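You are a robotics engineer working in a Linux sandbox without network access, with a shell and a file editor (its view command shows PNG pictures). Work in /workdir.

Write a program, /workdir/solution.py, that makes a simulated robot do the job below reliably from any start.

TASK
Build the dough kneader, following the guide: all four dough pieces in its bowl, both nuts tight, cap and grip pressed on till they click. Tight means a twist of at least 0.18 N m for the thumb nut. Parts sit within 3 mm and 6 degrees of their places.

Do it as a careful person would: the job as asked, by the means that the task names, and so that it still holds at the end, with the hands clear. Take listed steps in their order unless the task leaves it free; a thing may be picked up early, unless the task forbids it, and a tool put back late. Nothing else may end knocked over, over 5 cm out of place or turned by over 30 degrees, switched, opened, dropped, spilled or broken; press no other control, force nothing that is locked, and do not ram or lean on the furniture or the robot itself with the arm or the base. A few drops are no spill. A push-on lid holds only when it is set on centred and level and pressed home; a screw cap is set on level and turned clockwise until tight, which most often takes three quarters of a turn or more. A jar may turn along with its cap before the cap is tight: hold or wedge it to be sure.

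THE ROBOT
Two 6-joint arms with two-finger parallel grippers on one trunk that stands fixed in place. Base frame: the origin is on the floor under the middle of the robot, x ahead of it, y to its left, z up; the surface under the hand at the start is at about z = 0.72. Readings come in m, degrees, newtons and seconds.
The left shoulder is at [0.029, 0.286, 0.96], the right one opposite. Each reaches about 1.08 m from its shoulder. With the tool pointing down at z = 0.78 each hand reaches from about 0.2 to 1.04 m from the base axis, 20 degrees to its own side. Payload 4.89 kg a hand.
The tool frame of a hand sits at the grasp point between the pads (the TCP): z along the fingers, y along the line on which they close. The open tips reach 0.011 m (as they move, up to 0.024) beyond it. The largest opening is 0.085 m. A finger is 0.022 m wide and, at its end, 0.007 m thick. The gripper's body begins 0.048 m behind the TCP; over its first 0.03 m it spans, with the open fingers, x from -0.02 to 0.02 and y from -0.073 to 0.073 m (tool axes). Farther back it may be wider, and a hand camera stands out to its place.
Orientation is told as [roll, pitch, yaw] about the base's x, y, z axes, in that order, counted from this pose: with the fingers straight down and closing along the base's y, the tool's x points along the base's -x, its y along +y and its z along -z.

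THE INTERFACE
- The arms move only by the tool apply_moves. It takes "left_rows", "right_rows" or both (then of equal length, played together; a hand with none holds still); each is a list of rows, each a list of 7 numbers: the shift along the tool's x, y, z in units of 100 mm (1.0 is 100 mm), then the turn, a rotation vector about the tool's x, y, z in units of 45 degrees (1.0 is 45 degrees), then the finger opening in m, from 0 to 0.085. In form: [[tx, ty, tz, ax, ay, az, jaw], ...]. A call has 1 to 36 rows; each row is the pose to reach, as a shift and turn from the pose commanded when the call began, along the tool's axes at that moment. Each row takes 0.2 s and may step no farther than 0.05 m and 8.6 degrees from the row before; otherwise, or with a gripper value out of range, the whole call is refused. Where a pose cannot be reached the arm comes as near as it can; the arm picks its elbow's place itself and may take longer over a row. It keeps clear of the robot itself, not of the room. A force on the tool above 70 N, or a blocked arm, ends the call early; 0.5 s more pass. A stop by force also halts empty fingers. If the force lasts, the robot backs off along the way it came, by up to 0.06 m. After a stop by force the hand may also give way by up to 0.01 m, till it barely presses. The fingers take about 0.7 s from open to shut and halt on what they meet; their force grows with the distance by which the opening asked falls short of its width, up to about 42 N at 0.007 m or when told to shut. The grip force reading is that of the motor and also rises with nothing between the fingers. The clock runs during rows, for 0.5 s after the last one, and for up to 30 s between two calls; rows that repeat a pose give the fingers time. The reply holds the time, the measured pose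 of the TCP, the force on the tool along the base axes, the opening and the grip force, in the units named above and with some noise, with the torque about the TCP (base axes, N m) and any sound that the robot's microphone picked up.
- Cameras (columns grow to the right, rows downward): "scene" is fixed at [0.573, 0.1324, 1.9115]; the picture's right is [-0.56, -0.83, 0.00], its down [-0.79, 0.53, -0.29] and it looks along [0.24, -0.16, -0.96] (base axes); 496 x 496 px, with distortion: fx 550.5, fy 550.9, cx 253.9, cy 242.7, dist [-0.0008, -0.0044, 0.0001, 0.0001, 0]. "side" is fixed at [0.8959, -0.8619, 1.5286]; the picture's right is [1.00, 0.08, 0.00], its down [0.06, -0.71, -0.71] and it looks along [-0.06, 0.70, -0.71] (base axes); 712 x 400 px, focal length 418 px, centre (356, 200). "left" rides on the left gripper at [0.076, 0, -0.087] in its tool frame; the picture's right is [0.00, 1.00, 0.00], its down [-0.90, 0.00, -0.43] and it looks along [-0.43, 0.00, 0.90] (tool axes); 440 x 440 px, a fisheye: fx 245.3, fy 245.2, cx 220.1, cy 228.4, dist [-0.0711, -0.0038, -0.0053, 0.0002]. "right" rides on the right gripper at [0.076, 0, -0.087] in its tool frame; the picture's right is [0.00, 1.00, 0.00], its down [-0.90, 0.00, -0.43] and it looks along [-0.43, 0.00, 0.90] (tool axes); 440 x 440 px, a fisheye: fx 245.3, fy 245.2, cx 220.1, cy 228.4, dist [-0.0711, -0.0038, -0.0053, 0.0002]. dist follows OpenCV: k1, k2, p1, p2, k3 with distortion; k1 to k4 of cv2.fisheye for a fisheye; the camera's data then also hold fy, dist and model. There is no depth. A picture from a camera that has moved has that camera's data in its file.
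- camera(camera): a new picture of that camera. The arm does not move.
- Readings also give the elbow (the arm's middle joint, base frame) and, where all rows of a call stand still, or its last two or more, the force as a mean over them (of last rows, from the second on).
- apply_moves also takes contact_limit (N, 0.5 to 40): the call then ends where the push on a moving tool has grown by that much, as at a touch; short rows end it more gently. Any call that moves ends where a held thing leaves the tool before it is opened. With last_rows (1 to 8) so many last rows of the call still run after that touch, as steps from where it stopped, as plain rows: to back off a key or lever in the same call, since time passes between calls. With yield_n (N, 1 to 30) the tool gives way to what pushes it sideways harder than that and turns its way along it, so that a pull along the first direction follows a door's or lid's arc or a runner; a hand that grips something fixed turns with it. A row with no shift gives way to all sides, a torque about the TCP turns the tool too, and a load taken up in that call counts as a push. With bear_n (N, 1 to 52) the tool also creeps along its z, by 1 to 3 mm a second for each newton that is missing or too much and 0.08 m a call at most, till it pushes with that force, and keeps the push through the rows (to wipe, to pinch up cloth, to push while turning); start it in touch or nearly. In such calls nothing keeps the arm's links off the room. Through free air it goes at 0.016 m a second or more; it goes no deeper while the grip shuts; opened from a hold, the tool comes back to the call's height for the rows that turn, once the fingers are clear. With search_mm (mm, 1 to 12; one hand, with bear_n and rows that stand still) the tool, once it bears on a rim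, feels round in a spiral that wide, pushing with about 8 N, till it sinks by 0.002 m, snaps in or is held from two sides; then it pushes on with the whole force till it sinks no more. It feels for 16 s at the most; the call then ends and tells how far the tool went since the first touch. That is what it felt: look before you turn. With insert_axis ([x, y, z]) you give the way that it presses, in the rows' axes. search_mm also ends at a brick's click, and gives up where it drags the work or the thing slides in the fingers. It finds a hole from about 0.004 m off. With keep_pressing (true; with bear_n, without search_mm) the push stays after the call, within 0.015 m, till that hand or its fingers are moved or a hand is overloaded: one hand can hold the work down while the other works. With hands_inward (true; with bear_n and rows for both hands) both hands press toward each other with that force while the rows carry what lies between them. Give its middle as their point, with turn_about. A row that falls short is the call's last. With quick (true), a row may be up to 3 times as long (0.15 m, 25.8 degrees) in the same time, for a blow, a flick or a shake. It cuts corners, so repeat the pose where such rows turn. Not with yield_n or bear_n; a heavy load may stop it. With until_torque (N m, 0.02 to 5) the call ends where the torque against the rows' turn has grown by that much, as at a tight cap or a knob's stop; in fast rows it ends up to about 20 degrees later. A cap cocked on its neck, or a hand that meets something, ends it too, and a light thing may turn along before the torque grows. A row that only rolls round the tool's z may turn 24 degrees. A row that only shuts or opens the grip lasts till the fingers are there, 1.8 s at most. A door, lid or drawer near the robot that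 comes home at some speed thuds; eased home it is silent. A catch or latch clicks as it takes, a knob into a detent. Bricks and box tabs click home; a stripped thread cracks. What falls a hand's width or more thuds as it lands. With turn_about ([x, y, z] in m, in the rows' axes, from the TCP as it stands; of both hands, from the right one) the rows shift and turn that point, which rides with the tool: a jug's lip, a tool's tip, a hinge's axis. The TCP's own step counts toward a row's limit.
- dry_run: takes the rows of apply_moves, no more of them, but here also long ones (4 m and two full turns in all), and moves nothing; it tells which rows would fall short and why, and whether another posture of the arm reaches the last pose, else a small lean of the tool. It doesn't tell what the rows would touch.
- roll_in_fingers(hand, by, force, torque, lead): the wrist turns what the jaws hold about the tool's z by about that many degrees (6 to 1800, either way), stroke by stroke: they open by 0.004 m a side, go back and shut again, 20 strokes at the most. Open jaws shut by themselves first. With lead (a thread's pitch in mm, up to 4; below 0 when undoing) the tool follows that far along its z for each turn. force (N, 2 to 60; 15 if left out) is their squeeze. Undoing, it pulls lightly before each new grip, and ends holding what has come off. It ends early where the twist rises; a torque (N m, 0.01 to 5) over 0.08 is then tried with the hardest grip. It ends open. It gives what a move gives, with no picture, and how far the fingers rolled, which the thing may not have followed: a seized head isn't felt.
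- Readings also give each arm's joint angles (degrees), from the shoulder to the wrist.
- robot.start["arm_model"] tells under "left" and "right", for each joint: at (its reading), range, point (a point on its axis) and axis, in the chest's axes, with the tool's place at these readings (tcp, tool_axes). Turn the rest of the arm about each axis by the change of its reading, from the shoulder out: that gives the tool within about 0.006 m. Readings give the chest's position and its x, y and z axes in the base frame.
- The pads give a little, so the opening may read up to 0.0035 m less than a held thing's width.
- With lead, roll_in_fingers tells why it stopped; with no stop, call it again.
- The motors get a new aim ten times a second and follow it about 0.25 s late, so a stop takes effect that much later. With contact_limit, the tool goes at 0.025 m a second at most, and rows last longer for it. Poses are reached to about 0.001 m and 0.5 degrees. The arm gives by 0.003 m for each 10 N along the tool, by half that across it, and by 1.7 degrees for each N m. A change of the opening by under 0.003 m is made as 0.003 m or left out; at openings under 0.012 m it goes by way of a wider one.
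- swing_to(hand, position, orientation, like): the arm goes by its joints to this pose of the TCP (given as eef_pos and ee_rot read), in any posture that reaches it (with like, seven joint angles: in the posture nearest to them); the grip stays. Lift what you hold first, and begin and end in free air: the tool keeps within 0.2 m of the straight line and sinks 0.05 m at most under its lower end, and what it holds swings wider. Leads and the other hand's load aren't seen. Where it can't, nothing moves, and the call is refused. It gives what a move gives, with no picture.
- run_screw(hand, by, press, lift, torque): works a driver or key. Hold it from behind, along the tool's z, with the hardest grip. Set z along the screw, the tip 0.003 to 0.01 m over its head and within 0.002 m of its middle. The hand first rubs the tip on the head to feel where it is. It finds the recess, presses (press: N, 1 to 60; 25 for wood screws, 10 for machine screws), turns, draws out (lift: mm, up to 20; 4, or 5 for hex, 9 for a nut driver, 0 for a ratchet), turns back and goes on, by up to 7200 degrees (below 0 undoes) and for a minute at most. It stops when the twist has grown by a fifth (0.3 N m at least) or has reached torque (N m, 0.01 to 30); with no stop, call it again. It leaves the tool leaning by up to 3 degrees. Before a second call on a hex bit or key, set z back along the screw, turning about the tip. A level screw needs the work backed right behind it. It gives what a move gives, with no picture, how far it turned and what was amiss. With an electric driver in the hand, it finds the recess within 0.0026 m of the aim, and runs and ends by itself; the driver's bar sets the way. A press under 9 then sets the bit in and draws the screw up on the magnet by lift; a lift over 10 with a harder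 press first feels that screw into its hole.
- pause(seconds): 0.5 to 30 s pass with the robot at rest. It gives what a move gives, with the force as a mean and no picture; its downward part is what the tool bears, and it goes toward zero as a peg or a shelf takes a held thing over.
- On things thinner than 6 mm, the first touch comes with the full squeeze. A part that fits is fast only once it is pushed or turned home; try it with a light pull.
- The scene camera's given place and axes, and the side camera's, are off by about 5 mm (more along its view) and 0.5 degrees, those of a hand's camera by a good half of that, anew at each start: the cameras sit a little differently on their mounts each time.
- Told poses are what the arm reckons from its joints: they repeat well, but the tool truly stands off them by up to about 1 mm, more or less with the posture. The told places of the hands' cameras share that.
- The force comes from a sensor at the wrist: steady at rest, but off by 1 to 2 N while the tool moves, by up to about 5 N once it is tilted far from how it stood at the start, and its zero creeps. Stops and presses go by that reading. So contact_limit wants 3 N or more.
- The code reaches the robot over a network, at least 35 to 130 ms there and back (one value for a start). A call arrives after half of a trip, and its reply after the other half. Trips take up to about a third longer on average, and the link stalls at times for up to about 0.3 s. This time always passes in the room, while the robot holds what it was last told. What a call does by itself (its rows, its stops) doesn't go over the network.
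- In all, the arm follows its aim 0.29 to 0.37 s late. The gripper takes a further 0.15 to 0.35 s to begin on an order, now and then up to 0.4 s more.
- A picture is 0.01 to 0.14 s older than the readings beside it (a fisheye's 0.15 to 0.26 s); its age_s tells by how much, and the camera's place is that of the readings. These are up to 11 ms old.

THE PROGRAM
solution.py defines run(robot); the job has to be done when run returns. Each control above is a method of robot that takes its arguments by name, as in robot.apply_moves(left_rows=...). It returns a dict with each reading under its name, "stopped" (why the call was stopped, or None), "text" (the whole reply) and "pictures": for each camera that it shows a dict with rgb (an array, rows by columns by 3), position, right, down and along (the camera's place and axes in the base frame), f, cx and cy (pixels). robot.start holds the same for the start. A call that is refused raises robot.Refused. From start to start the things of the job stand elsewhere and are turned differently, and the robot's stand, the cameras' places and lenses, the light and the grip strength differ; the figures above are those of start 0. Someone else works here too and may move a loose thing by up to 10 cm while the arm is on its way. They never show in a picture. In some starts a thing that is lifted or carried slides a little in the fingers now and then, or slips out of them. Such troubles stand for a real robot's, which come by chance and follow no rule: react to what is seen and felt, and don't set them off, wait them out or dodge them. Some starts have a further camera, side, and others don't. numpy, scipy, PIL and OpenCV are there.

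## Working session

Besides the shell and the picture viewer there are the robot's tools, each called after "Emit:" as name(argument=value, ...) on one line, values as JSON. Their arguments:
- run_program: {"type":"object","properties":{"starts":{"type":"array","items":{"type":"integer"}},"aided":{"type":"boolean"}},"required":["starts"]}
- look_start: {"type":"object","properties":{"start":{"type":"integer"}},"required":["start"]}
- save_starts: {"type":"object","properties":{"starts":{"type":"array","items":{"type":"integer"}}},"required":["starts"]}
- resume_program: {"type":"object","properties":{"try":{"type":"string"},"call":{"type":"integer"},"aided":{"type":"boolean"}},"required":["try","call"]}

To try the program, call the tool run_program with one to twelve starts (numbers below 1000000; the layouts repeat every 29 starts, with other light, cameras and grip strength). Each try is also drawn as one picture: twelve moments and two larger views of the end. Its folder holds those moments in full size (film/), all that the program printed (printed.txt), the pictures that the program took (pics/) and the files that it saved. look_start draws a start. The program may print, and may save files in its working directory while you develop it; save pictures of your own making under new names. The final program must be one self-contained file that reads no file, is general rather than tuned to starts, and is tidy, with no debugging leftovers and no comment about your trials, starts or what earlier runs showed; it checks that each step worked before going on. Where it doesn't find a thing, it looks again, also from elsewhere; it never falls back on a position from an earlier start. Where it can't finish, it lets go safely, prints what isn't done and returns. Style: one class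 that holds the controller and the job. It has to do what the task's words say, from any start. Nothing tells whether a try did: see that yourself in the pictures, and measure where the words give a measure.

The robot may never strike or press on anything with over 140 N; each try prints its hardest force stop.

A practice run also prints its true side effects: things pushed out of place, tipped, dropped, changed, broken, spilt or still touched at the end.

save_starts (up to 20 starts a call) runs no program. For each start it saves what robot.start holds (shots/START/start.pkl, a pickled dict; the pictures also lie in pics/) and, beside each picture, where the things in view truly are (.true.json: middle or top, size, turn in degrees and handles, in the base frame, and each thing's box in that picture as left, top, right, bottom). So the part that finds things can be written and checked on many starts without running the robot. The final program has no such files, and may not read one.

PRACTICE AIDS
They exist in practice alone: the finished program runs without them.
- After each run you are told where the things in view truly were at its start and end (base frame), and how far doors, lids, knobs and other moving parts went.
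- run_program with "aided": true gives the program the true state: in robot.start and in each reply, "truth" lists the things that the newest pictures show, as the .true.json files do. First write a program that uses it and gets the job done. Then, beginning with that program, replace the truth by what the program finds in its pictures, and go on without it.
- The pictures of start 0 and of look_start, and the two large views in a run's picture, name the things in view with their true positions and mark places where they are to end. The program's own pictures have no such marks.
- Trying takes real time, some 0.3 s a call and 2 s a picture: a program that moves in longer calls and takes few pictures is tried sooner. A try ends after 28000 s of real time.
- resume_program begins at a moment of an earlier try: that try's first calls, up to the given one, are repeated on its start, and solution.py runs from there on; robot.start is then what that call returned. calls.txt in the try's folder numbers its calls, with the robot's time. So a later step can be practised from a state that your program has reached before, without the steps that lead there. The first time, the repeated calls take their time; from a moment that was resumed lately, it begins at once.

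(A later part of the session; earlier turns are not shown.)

```bash
cd /workdir; cat src/e_ctl.py | head -520
```

```text
# ---------------------------------------------------------------- the controller and the job

WIDE_OPEN = 0.085
GUIDE_ORDER = ("bowl", "paddle", "dough", "bar", "nut", "bush", "crank", "cap", "grip")
SEARCH_ORDER = ("base", "bowl", "bar", "paddle", *["dough"] * 4, "crank", "nut", "nut", "bush", "cap", "grip")
WORK_AREA = (-0.36, -0.58), (0.27, 0.58)
LEAST_MATCH = 0.36
NUT_TORQUE = 0.26
NUT_OPENING = PINCHES["nut"][0].width + FINGER_PLAY
MOST_FALL = 5 * MM
MOST_SLIDE = 5 * MM
LYING = {"nut": 90, "bush": 90, "cap": 90, "grip": 86}


def seating(parent, height, entry, slack, slant):
    return SimpleNamespace(parent=parent, height=height * MM, entry=entry * MM, slack=slack * MM, slant=slant)


# The part that centres each part; in mm, its seat's height over the base's foot, from how much higher it is
# led in and how much higher it may rest before it is made fast; and how far off its axis the tool may point.
SEATINGS = {
    "bowl": seating("base", 20, 8, 3, 30), "paddle": seating("bowl", 24, 16, 3, 30),
    "bar": seating("base", 114, 46, 3, 15), "nut": seating("base", 126, 12, 9.5, 0),
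    "bush": seating("bar", 115, 45, 3, 15), "crank": seating("bush", 136.6, 24, 3, 15),
    "cap": seating("bush", 152.5, 8, 4, 15), "grip": seating("crank", 151, 21, 6, 15),
}
FASTENED = ("nut", "cap", "grip")
FIRM = ("bowl", "paddle", "bar", "bush", "crank")


class Setback(Exception):
    """A step went wrong in a way that calls for a new look and another try."""


class KneaderBuilder:
    def __init__(self, robot):
        self.robot = robot
        self.readings = dict(robot.start)
        self.opening = {hand: WIDE_OPEN for hand in HANDS}
        self.mounts = {hand: make_mount() for hand in HANDS}
        self.parked = set()
        self.active = HANDS[0]
        self.board = None
        self.ground = WARY_GROUND
        self.things = []
        self.held = None
        self.in_hand = np.eye(4)
        self.pinch_width = 0.0
        self.grip_force = 0.0
        self.clicked = False

    # ------------------------------------------------------------ readings and plain moves

    def call(self, control, **arguments):
        try:
            reply = getattr(self.robot, control)(**arguments)
        except self.robot.Refused as refusal:
            raise Setback(f"{control} was refused: {refusal}") from refusal
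        self.readings.update(reply)
        sounds = " ".join(line for line in reply["text"].splitlines() if line.startswith("heard"))
        self.clicked |= "snap" in sounds or "click" in sounds
        return reply

    def tool(self, hand):
        axes = Rotation.from_euler("xyz", self.readings[hand + "_ee_rot"], degrees=True).as_matrix()
        return frame(self.readings[hand + "_eef_pos"], axes) @ TOOL_DOWN

    def joints(self, hand):
        return np.delete(self.readings[hand + "_joint angles"], 2)

    def width(self, hand):
        return self.readings[hand + "_gripper_width"]

    def finger_force(self, hand):
        return self.readings[hand + "_finger_force"]

    def follow(self, hand, poses, **options):
        """Takes the tool through these poses. Returns why it was stopped, if it was."""
        for first in range(0, len(poses), 36):
            steps = inverse(self.tool(hand)) @ np.array(poses[first:first + 36])
            rows = [[*(step[:3, 3] / 0.1), *(rotation_vector(step) / 45), self.opening[hand]] for step in steps]
            stopped = self.call("apply_moves", **{hand + "_rows": np.round(rows, 5).tolist()}, **options)["stopped"]
            if self.held and not self.holding(hand):
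                self.held.pose, self.held.lost, self.held = self.tool(hand) @ self.in_hand, True, None
                raise Setback("the part slipped out of the fingers")
            if stopped:
                return stopped
        return None

    def line(self, hand, goal, step=0.02, **options):
        start = self.tool(hand)
        way, swing = goal[:3, 3] - start[:3, 3], rotation_vector(inverse(start) @ goal)
        count = int(max(np.linalg.norm(way) / step, np.linalg.norm(swing) / 5)) + 1
        poses = [frame(k / count * way) @ start @ turn(swing, k / count) for k in range(1, count + 1)]
        return self.follow(hand, poses + [goal], **options)

    def ease(self, hand, goal, step=5 * MM, limit=5):
        """A slow move that is to meet nothing."""
        if self.line(hand, goal, step, contact_limit=limit):
            raise Setback("something is in the hand's way")

    def stand(self, hand, rows, **options):
        return self.follow(hand, [self.tool(hand)] * rows, **options)

    def set_fingers(self, hand, opening):
        self.opening[hand] = float(opening)
        self.stand(hand, 4)

    def holding(self, hand):
        if self.held.kind == "dough":
            return self.finger_force(hand) > 0.4 * self.grip_force
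        return abs(self.width(hand) - self.pinch_width) < 3.2 * MM

    def picture(self, hand):
        picture = self.call("camera", camera=hand)["pictures"][hand]
        return make_view(picture, self.tool(hand), self.width(hand), self.mounts[hand])

    # ------------------------------------------------------------ travel

    def parts(self, kind):
        return [thing for thing in self.things if thing.kind == kind]

    def part(self, kind):
        return self.parts(kind)[0]

    def others(self, *left_out):
        return [thing for thing in self.things
                if not thing.lost and not any(thing is other for other in (self.held, *left_out))]

    def relief(self, *left_out):
        """What stands about. As long as a tall part's place is not known, it may stand anywhere."""
        found = {thing.kind for thing in self.things if not thing.lost}
        ground = self.ground if {"base", "bowl", "paddle"} <= found else np.maximum(self.ground, 0.15)
        return make_relief(self.board, ground, self.others(*left_out))

    def bulk(self, hand):
        """Points of the gripper and of what it holds, in the tool's frame."""
        if self.held:
            return np.concatenate([hand_points(self.width(hand)), carry(self.in_hand, self.held.shape.cloud[::3])])
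        return hand_points(self.width(hand), self.opening[hand])

    def cross(self, hand, goal):
        poses = route(hand, self.joints(hand), arm_joints(hand, goal), self.bulk(hand), self.relief())
        if poses is None:
            raise Setback("there is no free way for the arm")
        for first in range(0, len(poses), 20):
            stopped = self.follow(hand, poses[first:first + 20] + poses[-1:] * 2 * (first + 20 >= len(poses)))
            if stopped:
                raise Setback(stopped)

    def park(self, hand):
        if hand not in self.parked:
            self.opening[hand] = WIDE_OPEN
            self.cross(hand, shift(0.45, -0.52 * arm_side(hand)[0], 1.05) @ TOOL_DOWN)
            self.parked.add(hand)

    def travel(self, hand, goal):
        """Takes the tool over whatever stands in the way to the goal, or to the nearest free air above it."""
        self.park(OTHER[hand])
        self.parked.discard(hand)
        self.active = hand
        self.cross(hand, goal)

    # ------------------------------------------------------------ looking

    def close_views(self, hand, thing, count=3, slants=(15, 30, 45)):
        """Pictures of a thing from near by, and from as different sides as the arm can reach."""
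        self.opening[hand] = WIDE_OPEN
        target, relief, rest = centre(thing), self.relief(), self.relief(thing)
        choices = []
        for farther in (0, 0.04, 0.08, 0.14):
            distance = 0.15 + 1.1 * thing.shape.radius + farther
            for choice in viewpoints(hand, target, distance, self.bulk(hand), relief, slants):
                ray = target - np.arange(thing.shape.radius, distance, 0.004)[:, None] * choice.sight
                choice.flaw = 200 * farther + 100 * (headroom(rest, rest.near, ray) < 0)
                choice.flaw += 0.04 * np.abs(choice.joints - self.joints(hand)).max()
                choices.append(choice)
            if sum(choice.flaw < 100 for choice in choices) > 40:
                break
        if not choices:
            raise Setback("there is no place to look from")
        chosen = [min(choices, key=lambda choice: choice.flaw + abs(angle_between(choice.sight, -Z) - 40) / 3)]
        while len(chosen) < count:
            chosen.append(max(choices, key=lambda choice: min(
                55, *(angle_between(choice.sight, other.sight) for other in chosen)) - choice.flaw))
        chosen.sort(key=lambda choice: choice.joints[5])
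        if abs(chosen[-1].joints[5] - self.joints(hand)[5]) < abs(chosen[0].joints[5] - self.joints(hand)[5]):
            chosen.reverse()
        views = []
        for choice in chosen:
            self.travel(hand, choice.tool)
            views.append(self.picture(hand))
        return views

    def high_views(self, stops):
        """Pictures from above of places on the board's map, given as (x, y, the side to look from)."""
        views, relief = [], self.relief()
        for hand in (OTHER[self.active], self.active):
            for x, y, side in stops:
                target, azimuth = carry(self.board.pose, np.array([x, y, 0])), heading(self.board.pose[:3, 0]) + side
                if nearer_hand(target) == hand:
                    self.opening[hand] = WIDE_OPEN
                    choices = viewpoints(hand, target, 0.31, self.bulk(hand), relief, (15, 25, 35, 45))
                    if choices:
                        best = max(choices, key=lambda c: np.cos(np.radians(c.azimuth - azimuth)) - 1.5 * c.sight[2])
                        self.travel(hand, best.tool)
                        views.append(self.picture(hand))
        return views

    def survey(self, twist=0):
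        """Pictures of the whole work area, each place from two sides."""
        stops = []
        for column, y in enumerate(np.linspace(0.42, -0.42, 5)):
            way = 1 if column % 2 else -1
            stops += [(x, y, side * way + twist) for x, side in ((0.08, 45), (0.08, -45), (-0.18, -90), (-0.18, 120))[::way]]
        return self.high_views(stops)

    def find_parts(self):
        """Finds the board, calibrates the hands' cameras on it, and finds the parts."""
        self.board = find_board([
            make_view(picture, self.tool(name), self.width(name)) if name in HANDS else make_view(picture)
            for name, picture in self.readings["pictures"].items()])
        views, level = self.survey(), np.eye(6)[:, [0, 1, 5]]
        fit(self.board, views, (12, 8, 5), freedom=level)
        for mount in self.mounts.values():
            own = [view for view in views if view.mount is mount]
            if own:
                calibrate(make_thing("board", self.board.pose), own, (8, 5, 3, 2, 1.5, 1))
        fit(self.board, views, (3, 2, 1), freedom=level)
        mosaic = make_mosaic(self.board, views, *WORK_AREA)
        for kind, group in itertools.groupby(SEARCH_ORDER):
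            count = len(list(group))
            finds = search(mosaic, kind, self.others(), count + 3)[:count]
            self.things += finds + [make_thing(kind, self.board.pose) for _ in range(count - len(finds))]
            for thing in self.parts(kind):
                thing.lost = thing.match == 0

    def assembly(self):
        """The parts that have been put on the base."""
        return [thing for thing in self.others() if thing.placed]

    def follow_assembly(self, hand, views, doubtful=None):
        """Measures the base and its parts anew, as this hand sees them: first as one body, then one by one."""
        base = self.part("base")
        firm = [thing for thing in self.assembly() if thing.kind in FIRM and thing is not doubtful]
        seen = fit(double(base), views, (5, 3, 2), self.others(base, *firm), give=(0.003, 0.005), riders=map(double, firm))
        if seen.match < LEAST_MATCH:
            base.lost = True
            raise Setback("the base is not where it was")
        self.move_assembly(seen.pose)
        base.hand = hand
        for thing in (base, *firm):
            give = (0.001, 0.003 if thing is base else 0.03)
            seen = fit(double(thing), views, (2, 1.5, 1), self.others(thing), give=give)
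            if seen.match > LEAST_MATCH:
                thing.pose = seen.pose

    def move_assembly(self, pose):
        base = self.part("base")
        for thing in self.assembly():
            thing.pose = pose @ inverse(base.pose) @ thing.pose
        base.pose = pose

    def inspect(self, hand, thing):
        """Measures a thing from near by. Tells whether it is there."""
        if thing.placed and thing.kind == "dough":
            return self.count_dough(hand, thing)
        views = self.close_views(hand, thing)
        if thing.placed:
            self.follow_assembly(hand, views, thing)
        guesses, others = [thing.pose], self.others(thing)
        if thing.shape.radius < 0.03 and not thing.placed:
            guesses += [frame(centre(thing) - carry(rest, thing.shape.centre)) @ rest for rest in rest_poses(thing.kind)]
        seen = best_fit([make_thing(thing.kind, pose) for pose in guesses], views, others)
        twins = [other for other in others if other.kind == thing.kind]
        if seen.match < LEAST_MATCH or any(np.linalg.norm(centre(seen) - centre(twin)) < 0.012 for twin in twins):
            return False
        if seen.match > 0.45 and thing.kind != "dough" and not thing.placed:
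            calibrate(seen, views, (1.5, 1), others)
        thing.pose, thing.match, thing.hand = settled(seen, thing.placed), seen.match, hand
        return True

    def count_dough(self, hand, newest):
        """Looks into the bowl, and tells whether all the dough that was put in is there."""
        bowl = self.part("bowl")
        views = self.close_views(hand, bowl, slants=(5, 15))
        self.follow_assembly(hand, views)
        pieces = sorted((piece for piece in self.assembly() if piece.kind == "dough"), key=lambda piece: piece is newest)
        guesses = [make_thing("dough", bowl.pose @ turn(Z, yaw) @ shift(0.039, 0, 0.004)) for yaw in range(0, 360, 20)]
        finds = [fit(guess, views, (7, 4, 3), self.others(*pieces), np.eye(6)[:, :3]) for guess in guesses]
        finds = distinct(sorted((find for find in finds if find.match > LEAST_MATCH), key=lambda find: -find.score), 0.028)
        for piece, find in zip(pieces, finds):
            piece.pose, piece.match = find.pose, find.match
        return len(finds) >= len(pieces)

    def locate(self, thing):
        """Measures a thing where it should be, else looks round that place, and then everywhere."""
        if not thing.lost and self.inspect(thing.hand if thing.placed else nearer_hand(centre(thing)), thing):
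            return
        thing.lost, thing.placed = True, False
        x, y = np.clip(carry(inverse(self.board.pose), centre(thing))[:2], (-0.25, -0.47), (0.12, 0.47))
        around = [(x + 0.05 * np.cos(np.radians(a)), y + 0.05 * np.sin(np.radians(a)), a) for a in (-135, -45, 45, 135)]
        for twist in (None, 25, -50):
            if twist is None:
                mosaic = make_mosaic(self.board, self.high_views(around), (x - 0.17, y - 0.17), (x + 0.17, y + 0.17))
            else:
                mosaic = make_mosaic(self.board, self.survey(twist), *WORK_AREA)
            for find in search(mosaic, thing.kind, self.others(), 6)[:3]:
                thing.pose, thing.lost = find.pose, False
                if find.rating > 0.25 and self.inspect(nearer_hand(centre(thing)), thing):
                    return
                thing.lost = True
        raise LookupError(f"the {thing.kind} is not to be found")

    def glance(self, hand, part):
        """A last look before the grasp, to see that the part still lies there."""
        level = np.eye(6)[:, [0, 1, 5]]
        seen = fit(double(part), [self.picture(hand)], (5, 3, 2, 1), self.others(part), level)
        if seen.match < 0.3 or np.linalg.norm(centre(seen) - centre(part)) > 3.5 * MM:
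            raise Setback(f"the {part.kind} has moved")

    def check_hold(self, hand):
        """Sees whether the part has slid or swung between the pads, and how it sits now."""
        if self.held.kind == "dough":
            return
        views, tool = [self.picture(hand)], self.tool(hand)
        sliding = np.kron(np.eye(2), tool[:3, :3])[:, [0, 2, 4]]
        down = unit(tool[:3, [0, 2]] @ -tool[2, [0, 2]])
        guesses = [make_thing(self.held.kind, frame(slide * MM * down) @ tool @ self.in_hand) for slide in (0, 0, 3, 6, 10)]
        still = fit(guesses[0], views, (2, 1), freedom=sliding, give=(0.0002, 0.003))
        slid = max((fit(guess, views, (5, 3, 2, 1), freedom=sliding, give=(0.002, 0.1)) for guess in guesses[1:]),
                   key=lambda guess: guess.match)
        if slid.match > max(still.match + 0.06, LEAST_MATCH):
            self.in_hand = inverse(tool) @ slid.pose

    # ------------------------------------------------------------ where the parts belong

    def seats(self, part):
        """The poses in which the part sits in its place."""
        base, rule = self.part("base").pose, SEATINGS[part.kind]
        parent = inverse(base) @ self.part(rule.parent).pose
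        spots, yaws = [parent[:3, 3]], YAWS
        if part.kind == "nut":
            taken = [carry(inverse(base), centre(nut))[0] for nut in self.others(part) if nut.kind == "nut" and nut.placed]
            spots = [x * MM * X for x in (-POST_X, POST_X) if not any(x * other > 0 for other in taken)]
        elif part.kind == "grip":
            spots = [carry(parent, np.array([CRANK_PIN_X, 0, 30]) * MM)]
        elif part.kind in ("paddle", "bar"):
            yaws = (0, 180)
        elif part.kind == "crank":
            blades = heading((inverse(base) @ self.part("paddle").pose)[:3, 0])
            yaws = (blades, blades + 180)
        return np.array([base @ shift(x, y, rule.height) @ turn(Z, yaw) for x, y, _ in spots for yaw in yaws])

    def misfit(self, part, pose):
        """By how much a pose of the part lies beside its seat and above it, and leans or is turned against it."""
        errors = [inverse(seat) @ pose for seat in self.seats(part)]
        error = min(errors, key=lambda e: np.linalg.norm(e[:3, 3]) + 1e-4 * np.linalg.norm(rotation_vector(e)))
        turned = abs(heading(error[:3, 0])) if part.kind in ("paddle", "bar") else 0
        return np.hypot(*error[:2, 3]), error[2, 3], max(lean(error), turned)

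    def in_place(self, part):
        if part.kind == "dough":
            x, y, z = carry(inverse(self.part("bowl").pose), centre(part))
            return np.hypot(x, y) < 0.06 and 0 < z < 0.06
        beside, above, askew = self.misfit(part, part.pose)
        return beside < 2.6 * MM and abs(above) < SEATINGS[part.kind].slack and askew < (5 if part.kind in ("paddle", "bar") else 10)

    def plan_fitting(self, hand, part, relief):
        """A grasp that brings the part straight to its place, or None."""
        if part.kind == "dough":
            return self.plan_dough(hand, part, relief)
        seats, rule = self.seats(part), SEATINGS[part.kind]
        pins = (seats @ [CRANK_PIN_X * MM, 0, 0, 1])[:, :3]
        costs = 30 * reach_to(hand, pins) if part.kind == "crank" else 0
        return choose_transfer(hand, part, relief, seats, costs, rule.slant, rise=rule.entry + 0.012)

    def plan_dough(self, hand, dough, relief):
        """A grasp of the dough, and the lowest pose to let it go in over a free quarter of the bowl."""
        transfer = choose_transfer(hand, dough, relief, dough.pose[None], most_gap=np.inf)
        if not transfer:
            return None
        paddle = aligned(self.part("paddle").pose, Z)
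        there = [centre(other) for other in self.others(dough) if other.kind == "dough" and other.placed]
        quarters = [paddle @ turn(Z, yaw) @ shift(0.04, 0, 0.017) for yaw in (45, 135, 225, 315)]
        quarters.sort(key=lambda quarter: -min([1] + [np.linalg.norm(quarter[:3, 3] - other) for other in there]))
        leans = [turn(Z, way) @ turn(Y, tilt) @ turn(Z, yaw) for tilt in (0, 10, 20, 30)
                 for way in ((-60, -30, 0, 30, 60) if tilt else (0,)) for yaw in YAWS]
        pinched = frame(-carry(inverse(transfer.grasp), dough.shape.centre))
        tools = np.array([quarter @ swing @ TOOL_DOWN @ pinched for quarter in quarters[:4 - len(there)] for swing in leans])
        room = working_room(transfer.width)
        lifts = np.array([LEAST_GAP - headroom(relief, relief.near, carry(tool, room)) for tool in tools]).clip(0)
        tools[:, 2, 3] += lifts
        costs = awkwardness(hand, tools, 0.08) + np.where(lifts > 0.045, np.inf, lifts / (4 * MM))
        if np.isinf(costs.min()):
            return None
        transfer.goal = tools[costs.argmin()] @ inverse(transfer.grasp)
        return transfer

    def plan_staging(self, hand, part, relief):
        """A grasp that brings the part to a free spot near the hand that is to fit it, or None.

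        It is stood upright if that can be, else laid so that it can be stood up next, else left as it lies.
        """
        taker = nearer_hand(centre(self.part("base")))
        spots = free_spots(relief, part, hand, taker)
        if not spots:
            return None
        costs = np.repeat(np.arange(len(spots)), len(YAWS))
        upright = laid_out(spots, resting(part.kind, 0, 0, 0))
        transfer = choose_transfer(hand, part, relief, upright, costs, most_gap=MOST_FALL)
        if not transfer and part.kind in LYING:
            rest, spins = resting(part.kind, LYING[part.kind], 0, 0), (0, 45, 90, 135)
            lying = np.concatenate([laid_out(spots, rest @ turn(Z, spin)) for spin in spins])

            @functools.cache
            def can_stand_up(index):
                return choose_transfer(taker, make_thing(part.kind, lying[index]), relief, upright, most_gap=MOST_FALL)

            transfer = choose_transfer(hand, part, relief, lying, np.tile(costs, len(spins)), most_gap=MOST_FALL,
                                       suits=lambda index: can_stand_up(index % len(upright)))
        return transfer or choose_transfer(hand, part, relief, laid_out(spots, lowered(part)), costs, most_gap=MOST_FALL)

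    # ------------------------------------------------------------ handling

    def pick(self, hand, part, transfer):
        grasp, goal, self.pinch_width = transfer.grasp, part.pose @ transfer.grasp, transfer.width
        self.opening[hand] = transfer.width + FINGER_PLAY
        before = goal @ shift(0, 0, -standoff(part.kind, grasp, transfer.width))
        self.travel(hand, before)
        self.glance(hand, part)
        self.ease(hand, before)
        self.ease(hand, goal @ shift(0, 0, -2 * MM), 4 * MM)
        self.line(hand, goal, MM, contact_limit=3)
        if part.kind == "dough":
            self.squeeze_softly(hand)
        else:
            self.set_fingers(hand, 0)
        self.in_hand, self.grip_force = inverse(self.tool(hand)) @ part.pose, self.finger_force(hand)
        self.in_hand[1, 3] = inverse(grasp)[1, 3]
        self.held, part.placed = part, False
        if not self.holding(hand) or self.grip_force < 2:
            self.held = None
            self.set_fingers(hand, transfer.width + FINGER_PLAY)
            self.line(hand, before, 0.01)
            raise Setback(f"the fingers missed the {part.kind}")
        self.ease(hand, shift(0, 0, 0.015) @ self.tool(hand), limit=20)

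    def squeeze_softly(self, hand):
        for opening in (38, 35, 32, 29, 26):
            self.set_fingers(hand, opening * MM)
            if self.finger_force(hand) > 3:
                break

    def tool_for(self, pose):
        return pose @ inverse(self.in_hand)

    def let_go(self, hand, placed):
        part, self.held = self.held, None
        part.pose, part.placed, part.hand = self.tool(hand) @ self.in_hand, placed, hand
        self.set_fingers(hand, self.pinch_width + FINGER_PLAY)
        back = min(standoff(part.kind, inverse(self.in_hand), self.pinch_width), 0.035)
        self.line(hand, self.tool(hand) @ shift(0, 0, -back), 0.007)

    def set_down(self, hand, goal, placed=False):
        self.travel(hand, self.tool_for(shift(0, 0, 0.02) @ goal))
        self.check_hold(hand)
        self.ease(hand, self.tool_for(shift(0, 0, 0.02) @ goal))
        if not self.line(hand, self.tool_for(shift(0, 0, 4 * MM) @ goal), 3 * MM, contact_limit=4):
            self.line(hand, self.tool_for(goal), MM, contact_limit=3)
        self.let_go(hand, placed)

    def bear_down(self, hand, force, **options):
        axis = self.tool(hand)[:3, :3].T @ -self.part("base").pose[:3, 2]
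        self.stand(hand, 12, bear_n=force, insert_axis=np.round(axis, 4).tolist(), **options)

    def insert(self, hand, seat):
        """Lowers the held part onto its seat, and feels for the way in where it stops short."""
        part, rule = self.held, SEATINGS[self.held.kind]

        def over(height):
            return self.tool_for(seat @ shift(0, 0, height))

        def height():
            return (inverse(seat) @ self.tool(hand) @ self.in_hand)[2, 3]

        self.travel(hand, over(rule.entry + 0.015))
        self.check_hold(hand)
        self.ease(hand, over(rule.entry + 0.015))
        self.clicked = False
        if not self.line(hand, over(rule.entry + 0.004), 3 * MM, contact_limit=4):
            self.line(hand, over(-3 * MM), 1.5 * MM, contact_limit=4)
        if height() > rule.slack and part.kind != "nut":
            self.check_hold(hand)
        for allowance in (0, MOST_SLIDE, MOST_SLIDE):
            if height() > rule.slack + allowance:
                self.bear_down(hand, 8, search_mm=4)
        if height() > rule.slack + MOST_SLIDE:
            self.line(hand, over(rule.entry + 0.015), 4 * MM, contact_limit=15)
            raise Setback(f"the {part.kind} does not go onto its seat")
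        if part.kind == "nut":
            self.held, part.placed, part.hand = None, True, hand
            self.tighten(hand, part, seat)
            return
        if part.kind in FASTENED and not self.clicked:
            self.bear_down(hand, 26)
        part.fast = self.clicked
        self.relieve(hand)
        self.let_go(hand, placed=True)

    def relieve(self, hand):
        """Takes the push off whatever the tool bears on."""
        push = self.readings[hand + "_ft_force"][2]
        if push > 4:
            self.line(hand, shift(0, 0, (push - 2) * 0.3 * MM) @ self.tool(hand), MM)

    def tighten(self, hand, nut, seat):
        """Turns the nut between the fingers till it takes the torque."""
```

```bash
cd /workdir; sed -n 520,680p src/e_ctl.py; cat src/d_plan.py
```

```text
        """Turns the nut between the fingers till it takes the torque."""
        for _ in range(5):
            stopped = self.call("roll_in_fingers", hand=hand, by=720, lead=1.25, torque=NUT_TORQUE)["stopped"]
            nut.fast = "torque" in (stopped or "")
            nut.pose = self.tool(hand) @ self.in_hand
            if stopped or (inverse(seat) @ nut.pose)[2, 3] < -1.5 * MM:
                break
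        self.set_fingers(hand, NUT_OPENING)
        self.line(hand, self.tool(hand) @ shift(0, 0, -0.025), 0.007)

    def fasten(self, hand, part):
        """Makes a part fast that rests on its seat: grips the nut again, or presses with the shut fingers."""
        seat = frame(part.pose[:3, 3], self.part("base").pose[:3, :3])
        self.opening[hand] = NUT_OPENING if part.kind == "nut" else 0.0
        tips = 5 * MM if part.kind == "nut" else part.shape.cloud[:, 2].max() + 2 * MM
        grasp = shift(0, 0, tips + fingertip(self.opening[hand])) @ TOOL_DOWN
        tools = np.array([seat @ turn(Z, yaw) @ grasp for yaw in YAWS])
        goal = tools[awkwardness(hand, tools, 0.02).argmin()]
        self.travel(hand, goal @ shift(0, 0, -0.02))
        self.ease(hand, goal @ shift(0, 0, -0.02))
        self.ease(hand, goal, 3 * MM)
        if part.kind == "nut":
            self.in_hand = inverse(grasp)
            self.tighten(hand, part, self.seats(part)[0])
            return
        self.clicked = False
        self.line(hand, goal @ shift(0, 0, 6 * MM), MM, contact_limit=4)
        for force in (30, 42, 52):
            if not self.clicked:
                self.bear_down(hand, force)
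        part.fast = self.clicked
        self.line(hand, self.tool(hand) @ shift(0, 0, -0.035), 0.005)

    def recover(self):
        """After a setback, puts what the hand still holds back where it was taken from."""
        if self.held:
            self.set_down(self.active, self.held.pose)

    # ------------------------------------------------------------ the steps of the guide

    def nuts_within_reach(self, hand, base, margin):
        posts = [base @ shift(x * MM, 0, 0.18) @ TOOL_DOWN for x in (-POST_X, POST_X)]
        outer = [frame(margin * unit(flat(post[:3, 3] - arm_side(hand)[1]))) @ post for post in posts]
        return bool(np.all(arm_joints(hand, np.array(outer))[:, 2] > JOINT_LIMITS[0, 2]))

    def plan_pull(self, hand, base):
        """The shift that brings the base's studs into reach and sweeps aside the least, and the parts in its way."""
        pulls = []
        for way in (turn(Z, yaw)[:3, 0] for yaw in range(0, 360, 10)):
            for length in np.arange(0.01, 0.2, 0.005):
                if self.nuts_within_reach(hand, frame(length * way) @ base.pose, 0.028):
                    swept = [make_thing("base", frame(part * way) @ base.pose) for part in np.arange(length + 0.01, 0, -0.01)]
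                    taken = widened(make_relief(self.board, FLOOR, swept).exact - FLOOR, 0.012) > 0
                    in_way = [thing for thing in self.others(base) if taken[footprint(self.board, thing)].any()]
                    cost = length + 2 * sum(thing.shape.radius for thing in in_way)
                    pulls.append(SimpleNamespace(way=way, length=length, swept=swept, in_way=in_way, cost=cost))
                    break
        return min(pulls, key=lambda pull: pull.cost)

    def pull_base(self, hand, base, pull):
        """Hooks the shut fingers into the base's ring and draws it along."""
        self.opening[hand] = 0.0
        relief, points = self.relief(), hand_points(0)
        hook = frame(carry(base.pose, 0.021 * Z) + 0.047 * pull.way) @ turn(Z, heading(pull.way))
        hook = aligned(hook, base.pose[:3, 2])
        tools = np.array([hook @ turn(Y, -tilt) @ turn(Z, yaw) @ TOOL_DOWN @ shift(0, 0, -fingertip(0))
                          for tilt in (0, 8, 16) for yaw in (0, 90, 180, 270)])
        lifts = np.array([lift_needed(hand, tool, points, relief) for tool in tools])
        best = np.argmin(awkwardness(hand, tools) + lifts / MM)
        tool = shift(0, 0, lifts[best]) @ tools[best]
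        self.travel(hand, tool)
        self.glance(hand, base)
        self.ease(hand, shift(0, 0, 0.012) @ tool)
        self.line(hand, shift(0, 0, -6 * MM) @ tool, 1.5 * MM, contact_limit=4)
        start = self.tool(hand)
        self.line(hand, frame((pull.length + 0.012) * hook[:3, 0]) @ start, 4 * MM, bear_n=8)
        drawn = max(0, (self.tool(hand) - start)[:3, 3] @ pull.way - 0.006)
        self.line(hand, frame(0.012 * (Z - pull.way)) @ self.tool(hand), 4 * MM)
        base.pose = frame(drawn * pull.way) @ base.pose

    def set_up_base(self):
        """Works toward a base whose studs an upright hand can reach. Tells whether it can."""
        base = self.part("base")
        self.locate(base)
        if self.nuts_within_reach(base.hand, base.pose, 0.012):
            return True
        pull = self.plan_pull(base.hand, base)
        for part in pull.in_way:
            self.locate(part)
            relief, crowded = self.relief(part), make_relief(self.board, self.ground, self.others(part) + pull.swept)
            goals = laid_out(free_spots(crowded, part, part.hand, base.hand), lowered(part))
            transfer = choose_transfer(part.hand, part, relief, goals, most_gap=MOST_FALL)
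            if not transfer:
                raise Setback(f"the {part.kind} lies in the way of the base")
            self.pick(part.hand, part, transfer)
            self.set_down(part.hand, transfer.goal)
        self.pull_base(base.hand, base, pull)
        return False

    def advance(self, part):
        """Looks at the part and brings it one step nearer to its place. Tells whether it is done."""
        self.locate(part)
        hand, base = part.hand, self.part("base")
        if self.in_place(part):
            part.placed = True
            if part.kind not in FASTENED or part.fast:
                return True
            self.fasten(hand, part)
            return False
        for self.ground in (WARY_GROUND, BARE_GROUND):
            fitting = self.plan_fitting(hand, part, self.relief(part))
            if fitting and base.hand != hand:
                self.follow_assembly(hand, self.close_views(hand, base))
                fitting = self.plan_fitting(hand, part, self.relief(part))
            transfer = fitting or self.plan_staging(hand, part, self.relief(part))
            if transfer:
                break
        else:
            raise Setback(f"there is no way to take hold of the {part.kind}")
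        self.pick(hand, part, transfer)
        if fitting and part.kind != "dough":
            self.insert(hand, transfer.goal)
        else:
            self.set_down(hand, transfer.goal, placed=bool(fitting))
        return False

    def persist(self, step, *arguments):
        """Repeats a step till it tells that it is done."""
        trouble = "it does not come to an end"
        for _ in range(12):
            try:
                self.recover()
                if step(*arguments):
                    return
            except Setback as setback:
                trouble = setback
        raise Setback(trouble)

    def run(self):
        left = ["base", *GUIDE_ORDER]
        try:
            self.find_parts()
            self.persist(self.set_up_base)
            for kind in GUIDE_ORDER:
                left.pop(0)
                for part in self.parts(kind):
                    self.persist(self.advance, part)
            print("The kneader is built.")
        except (Setback, LookupError) as trouble:
            print(f"Not done: {', '.join(left)} ({trouble}).")
        for hand in (self.active, OTHER[self.active]):
            self.park(hand)


def run(robot):
    KneaderBuilder(robot).run()


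# ---------------------------------------------------------------- grasps and paths

def pinch(width, low, high, step=15, line=np.eye(4)):
    """Where a part is pinched, in mm: the width between the pads, and the stretch of a line that they may touch.

    That line is the z of the frame `line`. The part offers the pinch again every `step` degrees round its own z.
    """
    return SimpleNamespace(width=width * MM, low=low * MM, high=high * MM, step=step, line=line)


def end_pinch(length, radius):
    return pinch(length, -radius, radius, 360, shift(0, 0, length / 2 * MM) @ turn(X, 90))


# A part is fitted by its first pinch. The others serve to turn it over or to draw it out of a corner.
PINCHES = {
    "bowl": [pinch(4, 54, 83, line=shift(0, 60.2 * MM, 0) @ turn(X, -16))],
    "paddle": [pinch(14, 85, 113)],
    "dough": [pinch(38, 6, 28)],
    "bar": [pinch(40, 0, 12, 180)],
    "nut": [pinch(27.5, 5, 18), end_pinch(18, 8)],
    "bush": [pinch(33.5, 11, 21), pinch(21, 0, 11), end_pinch(21, 10)],
    "crank": [pinch(26, 0, 14, 180),
              *(pinch(6.8, 16, 35, 360, shift(CRANK_PIN_X * MM, 0, 0) @ turn(Z, yaw)) for yaw in range(0, 360, 45))],
    "cap": [pinch(21.6, 0, 11.7)],
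    "grip": [pinch(26, 24, 40), end_pinch(43, 7)],
}
PAD_HALF_WIDTH, FINGER_PLAY, LEAST_GAP = 11 * MM, 12 * MM, 0.8 * MM
MOST_TILT = 50
RUNG = 0.02
YAWS = range(0, 360, 15)


@functools.cache
def grasps(kind):
    """All ways to pinch a part: tool poses in its frame, widths, slants against its axis, and how poorly they hold."""
    found = []
    for rank, zone in enumerate(PINCHES[kind]):
        tip, gripper = fingertip(zone.width), hand_points(zone.width + FINGER_PLAY)
        touched = np.arange(zone.low, zone.high, MM)[:, None] * Z
        for slant, part, depth in itertools.product(np.arange(-180, 180, 7.5), (0.25, 0.5, 0.75, 0.95), (3, 6, 10, 14)):
            height = zone.low + part * (zone.high - zone.low)
            pose = shift(0, 0, height) @ turn(Y, slant) @ TOOL_DOWN @ shift(0, 0, depth * MM - tip)
            x, _, z = carry(inverse(pose), touched).T
            covered = np.clip(np.minimum(tip - z, PAD_HALF_WIDTH - abs(x)) / (3 * MM), 0, 1).sum()
            if covered > 2 and not inside(SHAPES[kind].solids, carry(zone.line @ pose, gripper)).any():
                cost = 12 / covered + 0.01 * depth + 3 * (rank > 0)
                found += [(turn(Z, yaw) @ zone.line @ pose, zone.width, 180 if rank else abs(slant), cost)
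                          for yaw in range(0, 360, zone.step)]
    return tuple(np.array(column) for column in zip(*found))


@functools.cache
def working_room(width):
    """Points of the room that the gripper takes as it comes up to a part, pinches it and draws back."""
    points = hand_points(width, width + FINGER_PLAY)
    return np.concatenate([points, points[::2] - 0.015 * Z, points[1::2] - 0.03 * Z])


def standoff(kind, grasp, width):
    """How far the tool draws back from a grasp till its fingers are clear of the part."""
    x, y, z = carry(inverse(grasp), SHAPES[kind].cloud).T
    between = (abs(x) < 0.02) & (abs(y) < width / 2 + 0.02)
    return fingertip(width) - z[between].min() + 0.008


def tip_height(tools, width):
    """The height of the fingertips' lowest corner, for each tool pose."""
    x, y, z, height = np.moveaxis(tools[..., 2, :], -1, 0)
    return height + z * fingertip(width) - abs(x) * PAD_HALF_WIDTH - abs(y) * ((width + FINGER_PLAY) / 2 + 8 * MM)


def awkwardness(hand, tools, rise=0.04):
    """A cost for each tool pose. It is infinite unless the arm can also draw back and rise from there."""
    tilt = angle_between(tools[..., :3, 2], -Z)
    cost, upright = np.full(tilt.shape, np.inf), tilt < MOST_TILT
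    joints = arm_joints(hand, np.stack([tools[upright], tools[upright] @ shift(0, 0, -0.04), shift(0, 0, rise) @ tools[upright]]))
    stretch = np.maximum(25 - joints[..., 2].min(0), 0) / 12
    cost[upright] = np.where(
        within_limits(joints).all(0), (tilt[upright] / 25) ** 2 + (joints[0, :, 5] / 170) ** 2 + stretch, np.inf)
    return cost


def lift_needed(hand, tool, points, relief):
    return max(0, LEAST_GAP - arm_clearance(hand, arm_joints(hand, tool), points, relief, relief.near))


def choose_transfer(hand, part, relief, goals, goal_costs=0, most_slant=180, most_gap=0, rise=0.04, suits=None):
    """The best grasp of the part and the pose to let it go in, or None. That pose may hang a gap over its goal.

    `suits`, if given, tells by its index whether a goal may be taken.
    """
    poses, widths, slants, costs = grasps(part.kind)
    picks = part.pose @ poses
    costs = costs + awkwardness(hand, picks)
    usable = np.isfinite(costs) & (slants <= most_slant) & (tip_height(picks, widths) > lowest(part) + LEAST_GAP)
    poses, widths, picks, places = poses[usable], widths[usable], picks[usable], goals @ poses[usable, None]
    floors = np.array([lowest(make_thing(part.kind, goal)) for goal in goals])
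    gaps = np.maximum(floors + LEAST_GAP - tip_height(places, widths[:, None]), 0)
    totals = costs[usable, None] + goal_costs + awkwardness(hand, places, rise)
    totals += np.where(gaps > most_gap, np.inf, gaps / (2 * MM))
    lifts = {}

    def lift(tool, width):
        key = np.rint(tool * 1e4).astype(int).tobytes(), width
        if key not in lifts:
            lifts[key] = lift_needed(hand, tool, working_room(width), relief) if len(lifts) < 6000 else np.inf
        return lifts[key]

    order = np.argsort(totals, None)[:np.isfinite(totals).sum()]
    for g, p in zip(*np.unravel_index(order, totals.shape)):
        if lift(picks[g], widths[g]) == 0 and lift(places[g, p], widths[g]) <= most_gap and (not suits or suits(p)):
            goal = shift(0, 0, lift(places[g, p], widths[g])) @ goals[p]
            return SimpleNamespace(grasp=poses[g], width=widths[g], goal=goal)
    return None


def free_spots(relief, part, giver, taker, count=3):
    """Level places with room round them, where one hand can put the part down for the other, or for itself."""
    def room_from(cells):
        return cv2.distanceTransform((~cells).astype(np.uint8), cv2.DIST_L2, 5) * CELL

    local = np.dstack([map_points(), FLOOR])
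    points = carry(relief.board.pose, local)
    level = room_from(widened(FLOOR, CELL) != -widened(-FLOOR, CELL)) > part.shape.radius + 0.02
    room = room_from(relief.exact > FLOOR + MM) - part.shape.radius
    usable = level & (room > 0.02) & (local[..., 0] > -0.3) & (local[..., 0] < 0.15) & (abs(local[..., 1]) < 0.42)
    usable &= (reach_to(taker, points) < np.minimum(reach_to(OTHER[taker], points) - 0.03, 0.84)) & (reach_to(taker, points) > 0.5)
    merit = np.minimum(room, 0.13) + 3 * FLOOR - 0.3 * np.maximum(reach_to(giver, points) - 0.72, 0)
    spots = []
    while usable.any() and len(spots) < count:
        spots.append(points[usable][merit[usable].argmax()])
        usable &= np.linalg.norm(points - spots[-1], axis=-1) > 0.08
    return spots


def lowered(part):
    """The part's pose as it is turned now, at rest on a floor at z = 0 with its middle over the origin."""
    return frame(-flat(centre(part)) - lowest(part) * Z) @ part.pose


def laid_out(spots, rest):
    return np.array([frame(spot) @ turn(Z, yaw) @ rest for spot in spots for yaw in YAWS])


def ladder(hand, joints):
    """The joints that bring the tool higher, rung by rung, and as much nearer to the shoulder as that takes."""
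    tool, rungs = arm_pose(hand, joints)[0], [joints]
    inward = unit(flat(arm_side(hand)[1] - tool[:3, 3]))
    for height in np.arange(1, 15) * RUNG:
        higher = arm_joints(hand, np.array([frame(height * Z + nearer * inward) @ tool for nearer in np.arange(0, 0.2, 0.004)]))
        higher[:, 5] = np.clip(higher[:, 5] + 360 * np.rint((joints[5] - higher[:, 5]) / 360), *JOINT_LIMITS[:, 5])
        rungs += list(higher[within_limits(higher)][:1])
    return rungs


def sweep(hand, start, goal):
    """Joint angles from the start to the goal, in steps that fit a row."""
    count = int(np.abs(goal - start).max() / 8) + 1
    while True:
        path = np.linspace(start, goal, count + 1)
        poses = [arm_pose(hand, joints)[0] for joints in path]
        steps = [inverse(a) @ b for a, b in zip(poses, poses[1:])]
        excess = max(max(np.linalg.norm(s[:3, 3]) / 0.045, np.linalg.norm(rotation_vector(s)) / 8) for s in steps)
        if excess <= 1:
            return list(path[1:])
        count = int(count * excess) + 1


def route(hand, start, end, points, relief):
    """Tool poses that lead up, across, and as far down over the end as keeps a wide berth; None if there are none."""
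    def clearance(joints):
        return arm_clearance(hand, joints, points, relief, relief.far)

    sides = []
    for joints in (start, end):
        rungs = ladder(hand, joints)
        free = next((k for k, rung in enumerate(rungs) if clearance(rung) > -MM), len(rungs) - 1)
        sides.append((rungs, free, carry(arm_pose(hand, rungs[free])[0], points)[:, 2].min()))
    (ups, _, _), (downs, last, _) = sides
    for level in min(side[2] for side in sides) + np.arange(20) * RUNG:
        up, over = (min(free + max(0, round((level - height) / RUNG)), len(rungs) - 1) for rungs, free, height in sides)
        if all(clearance(joints) > -2 * MM for joints in sweep(hand, ups[up], downs[over])):
            stops = ups[:up + 1] + [ups[up]] * (up > 0) + [downs[over]] * (over > last) + downs[last:over + 1][::-1]
            return [arm_pose(hand, joints)[0] for a, b in zip(stops, stops[1:]) for joints in sweep(hand, a, b)]
    return None


def viewpoints(hand, target, distance, points, relief, slants):
    """Free tool poses whose camera sees the target from this far, at these slants against the vertical."""
    found, aim = [], CAMERA_PITCH - 6
    sight = carry(turn(Y, -aim), Z)
    for azimuth, slant in itertools.product(range(-180, 180, 15), slants):
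        tool = frame(target) @ turn(Z, azimuth) @ turn(Y, aim - slant) @ TOOL_DOWN @ frame(-distance * sight - CAMERA_PLACE)
        joints = arm_joints(hand, tool)
        if within_limits(joints) and arm_clearance(hand, joints, points, relief, relief.far) > 0:
            found.append(SimpleNamespace(azimuth=azimuth, sight=tool[:3, :3] @ sight, tool=tool, joints=joints))
    return found
```

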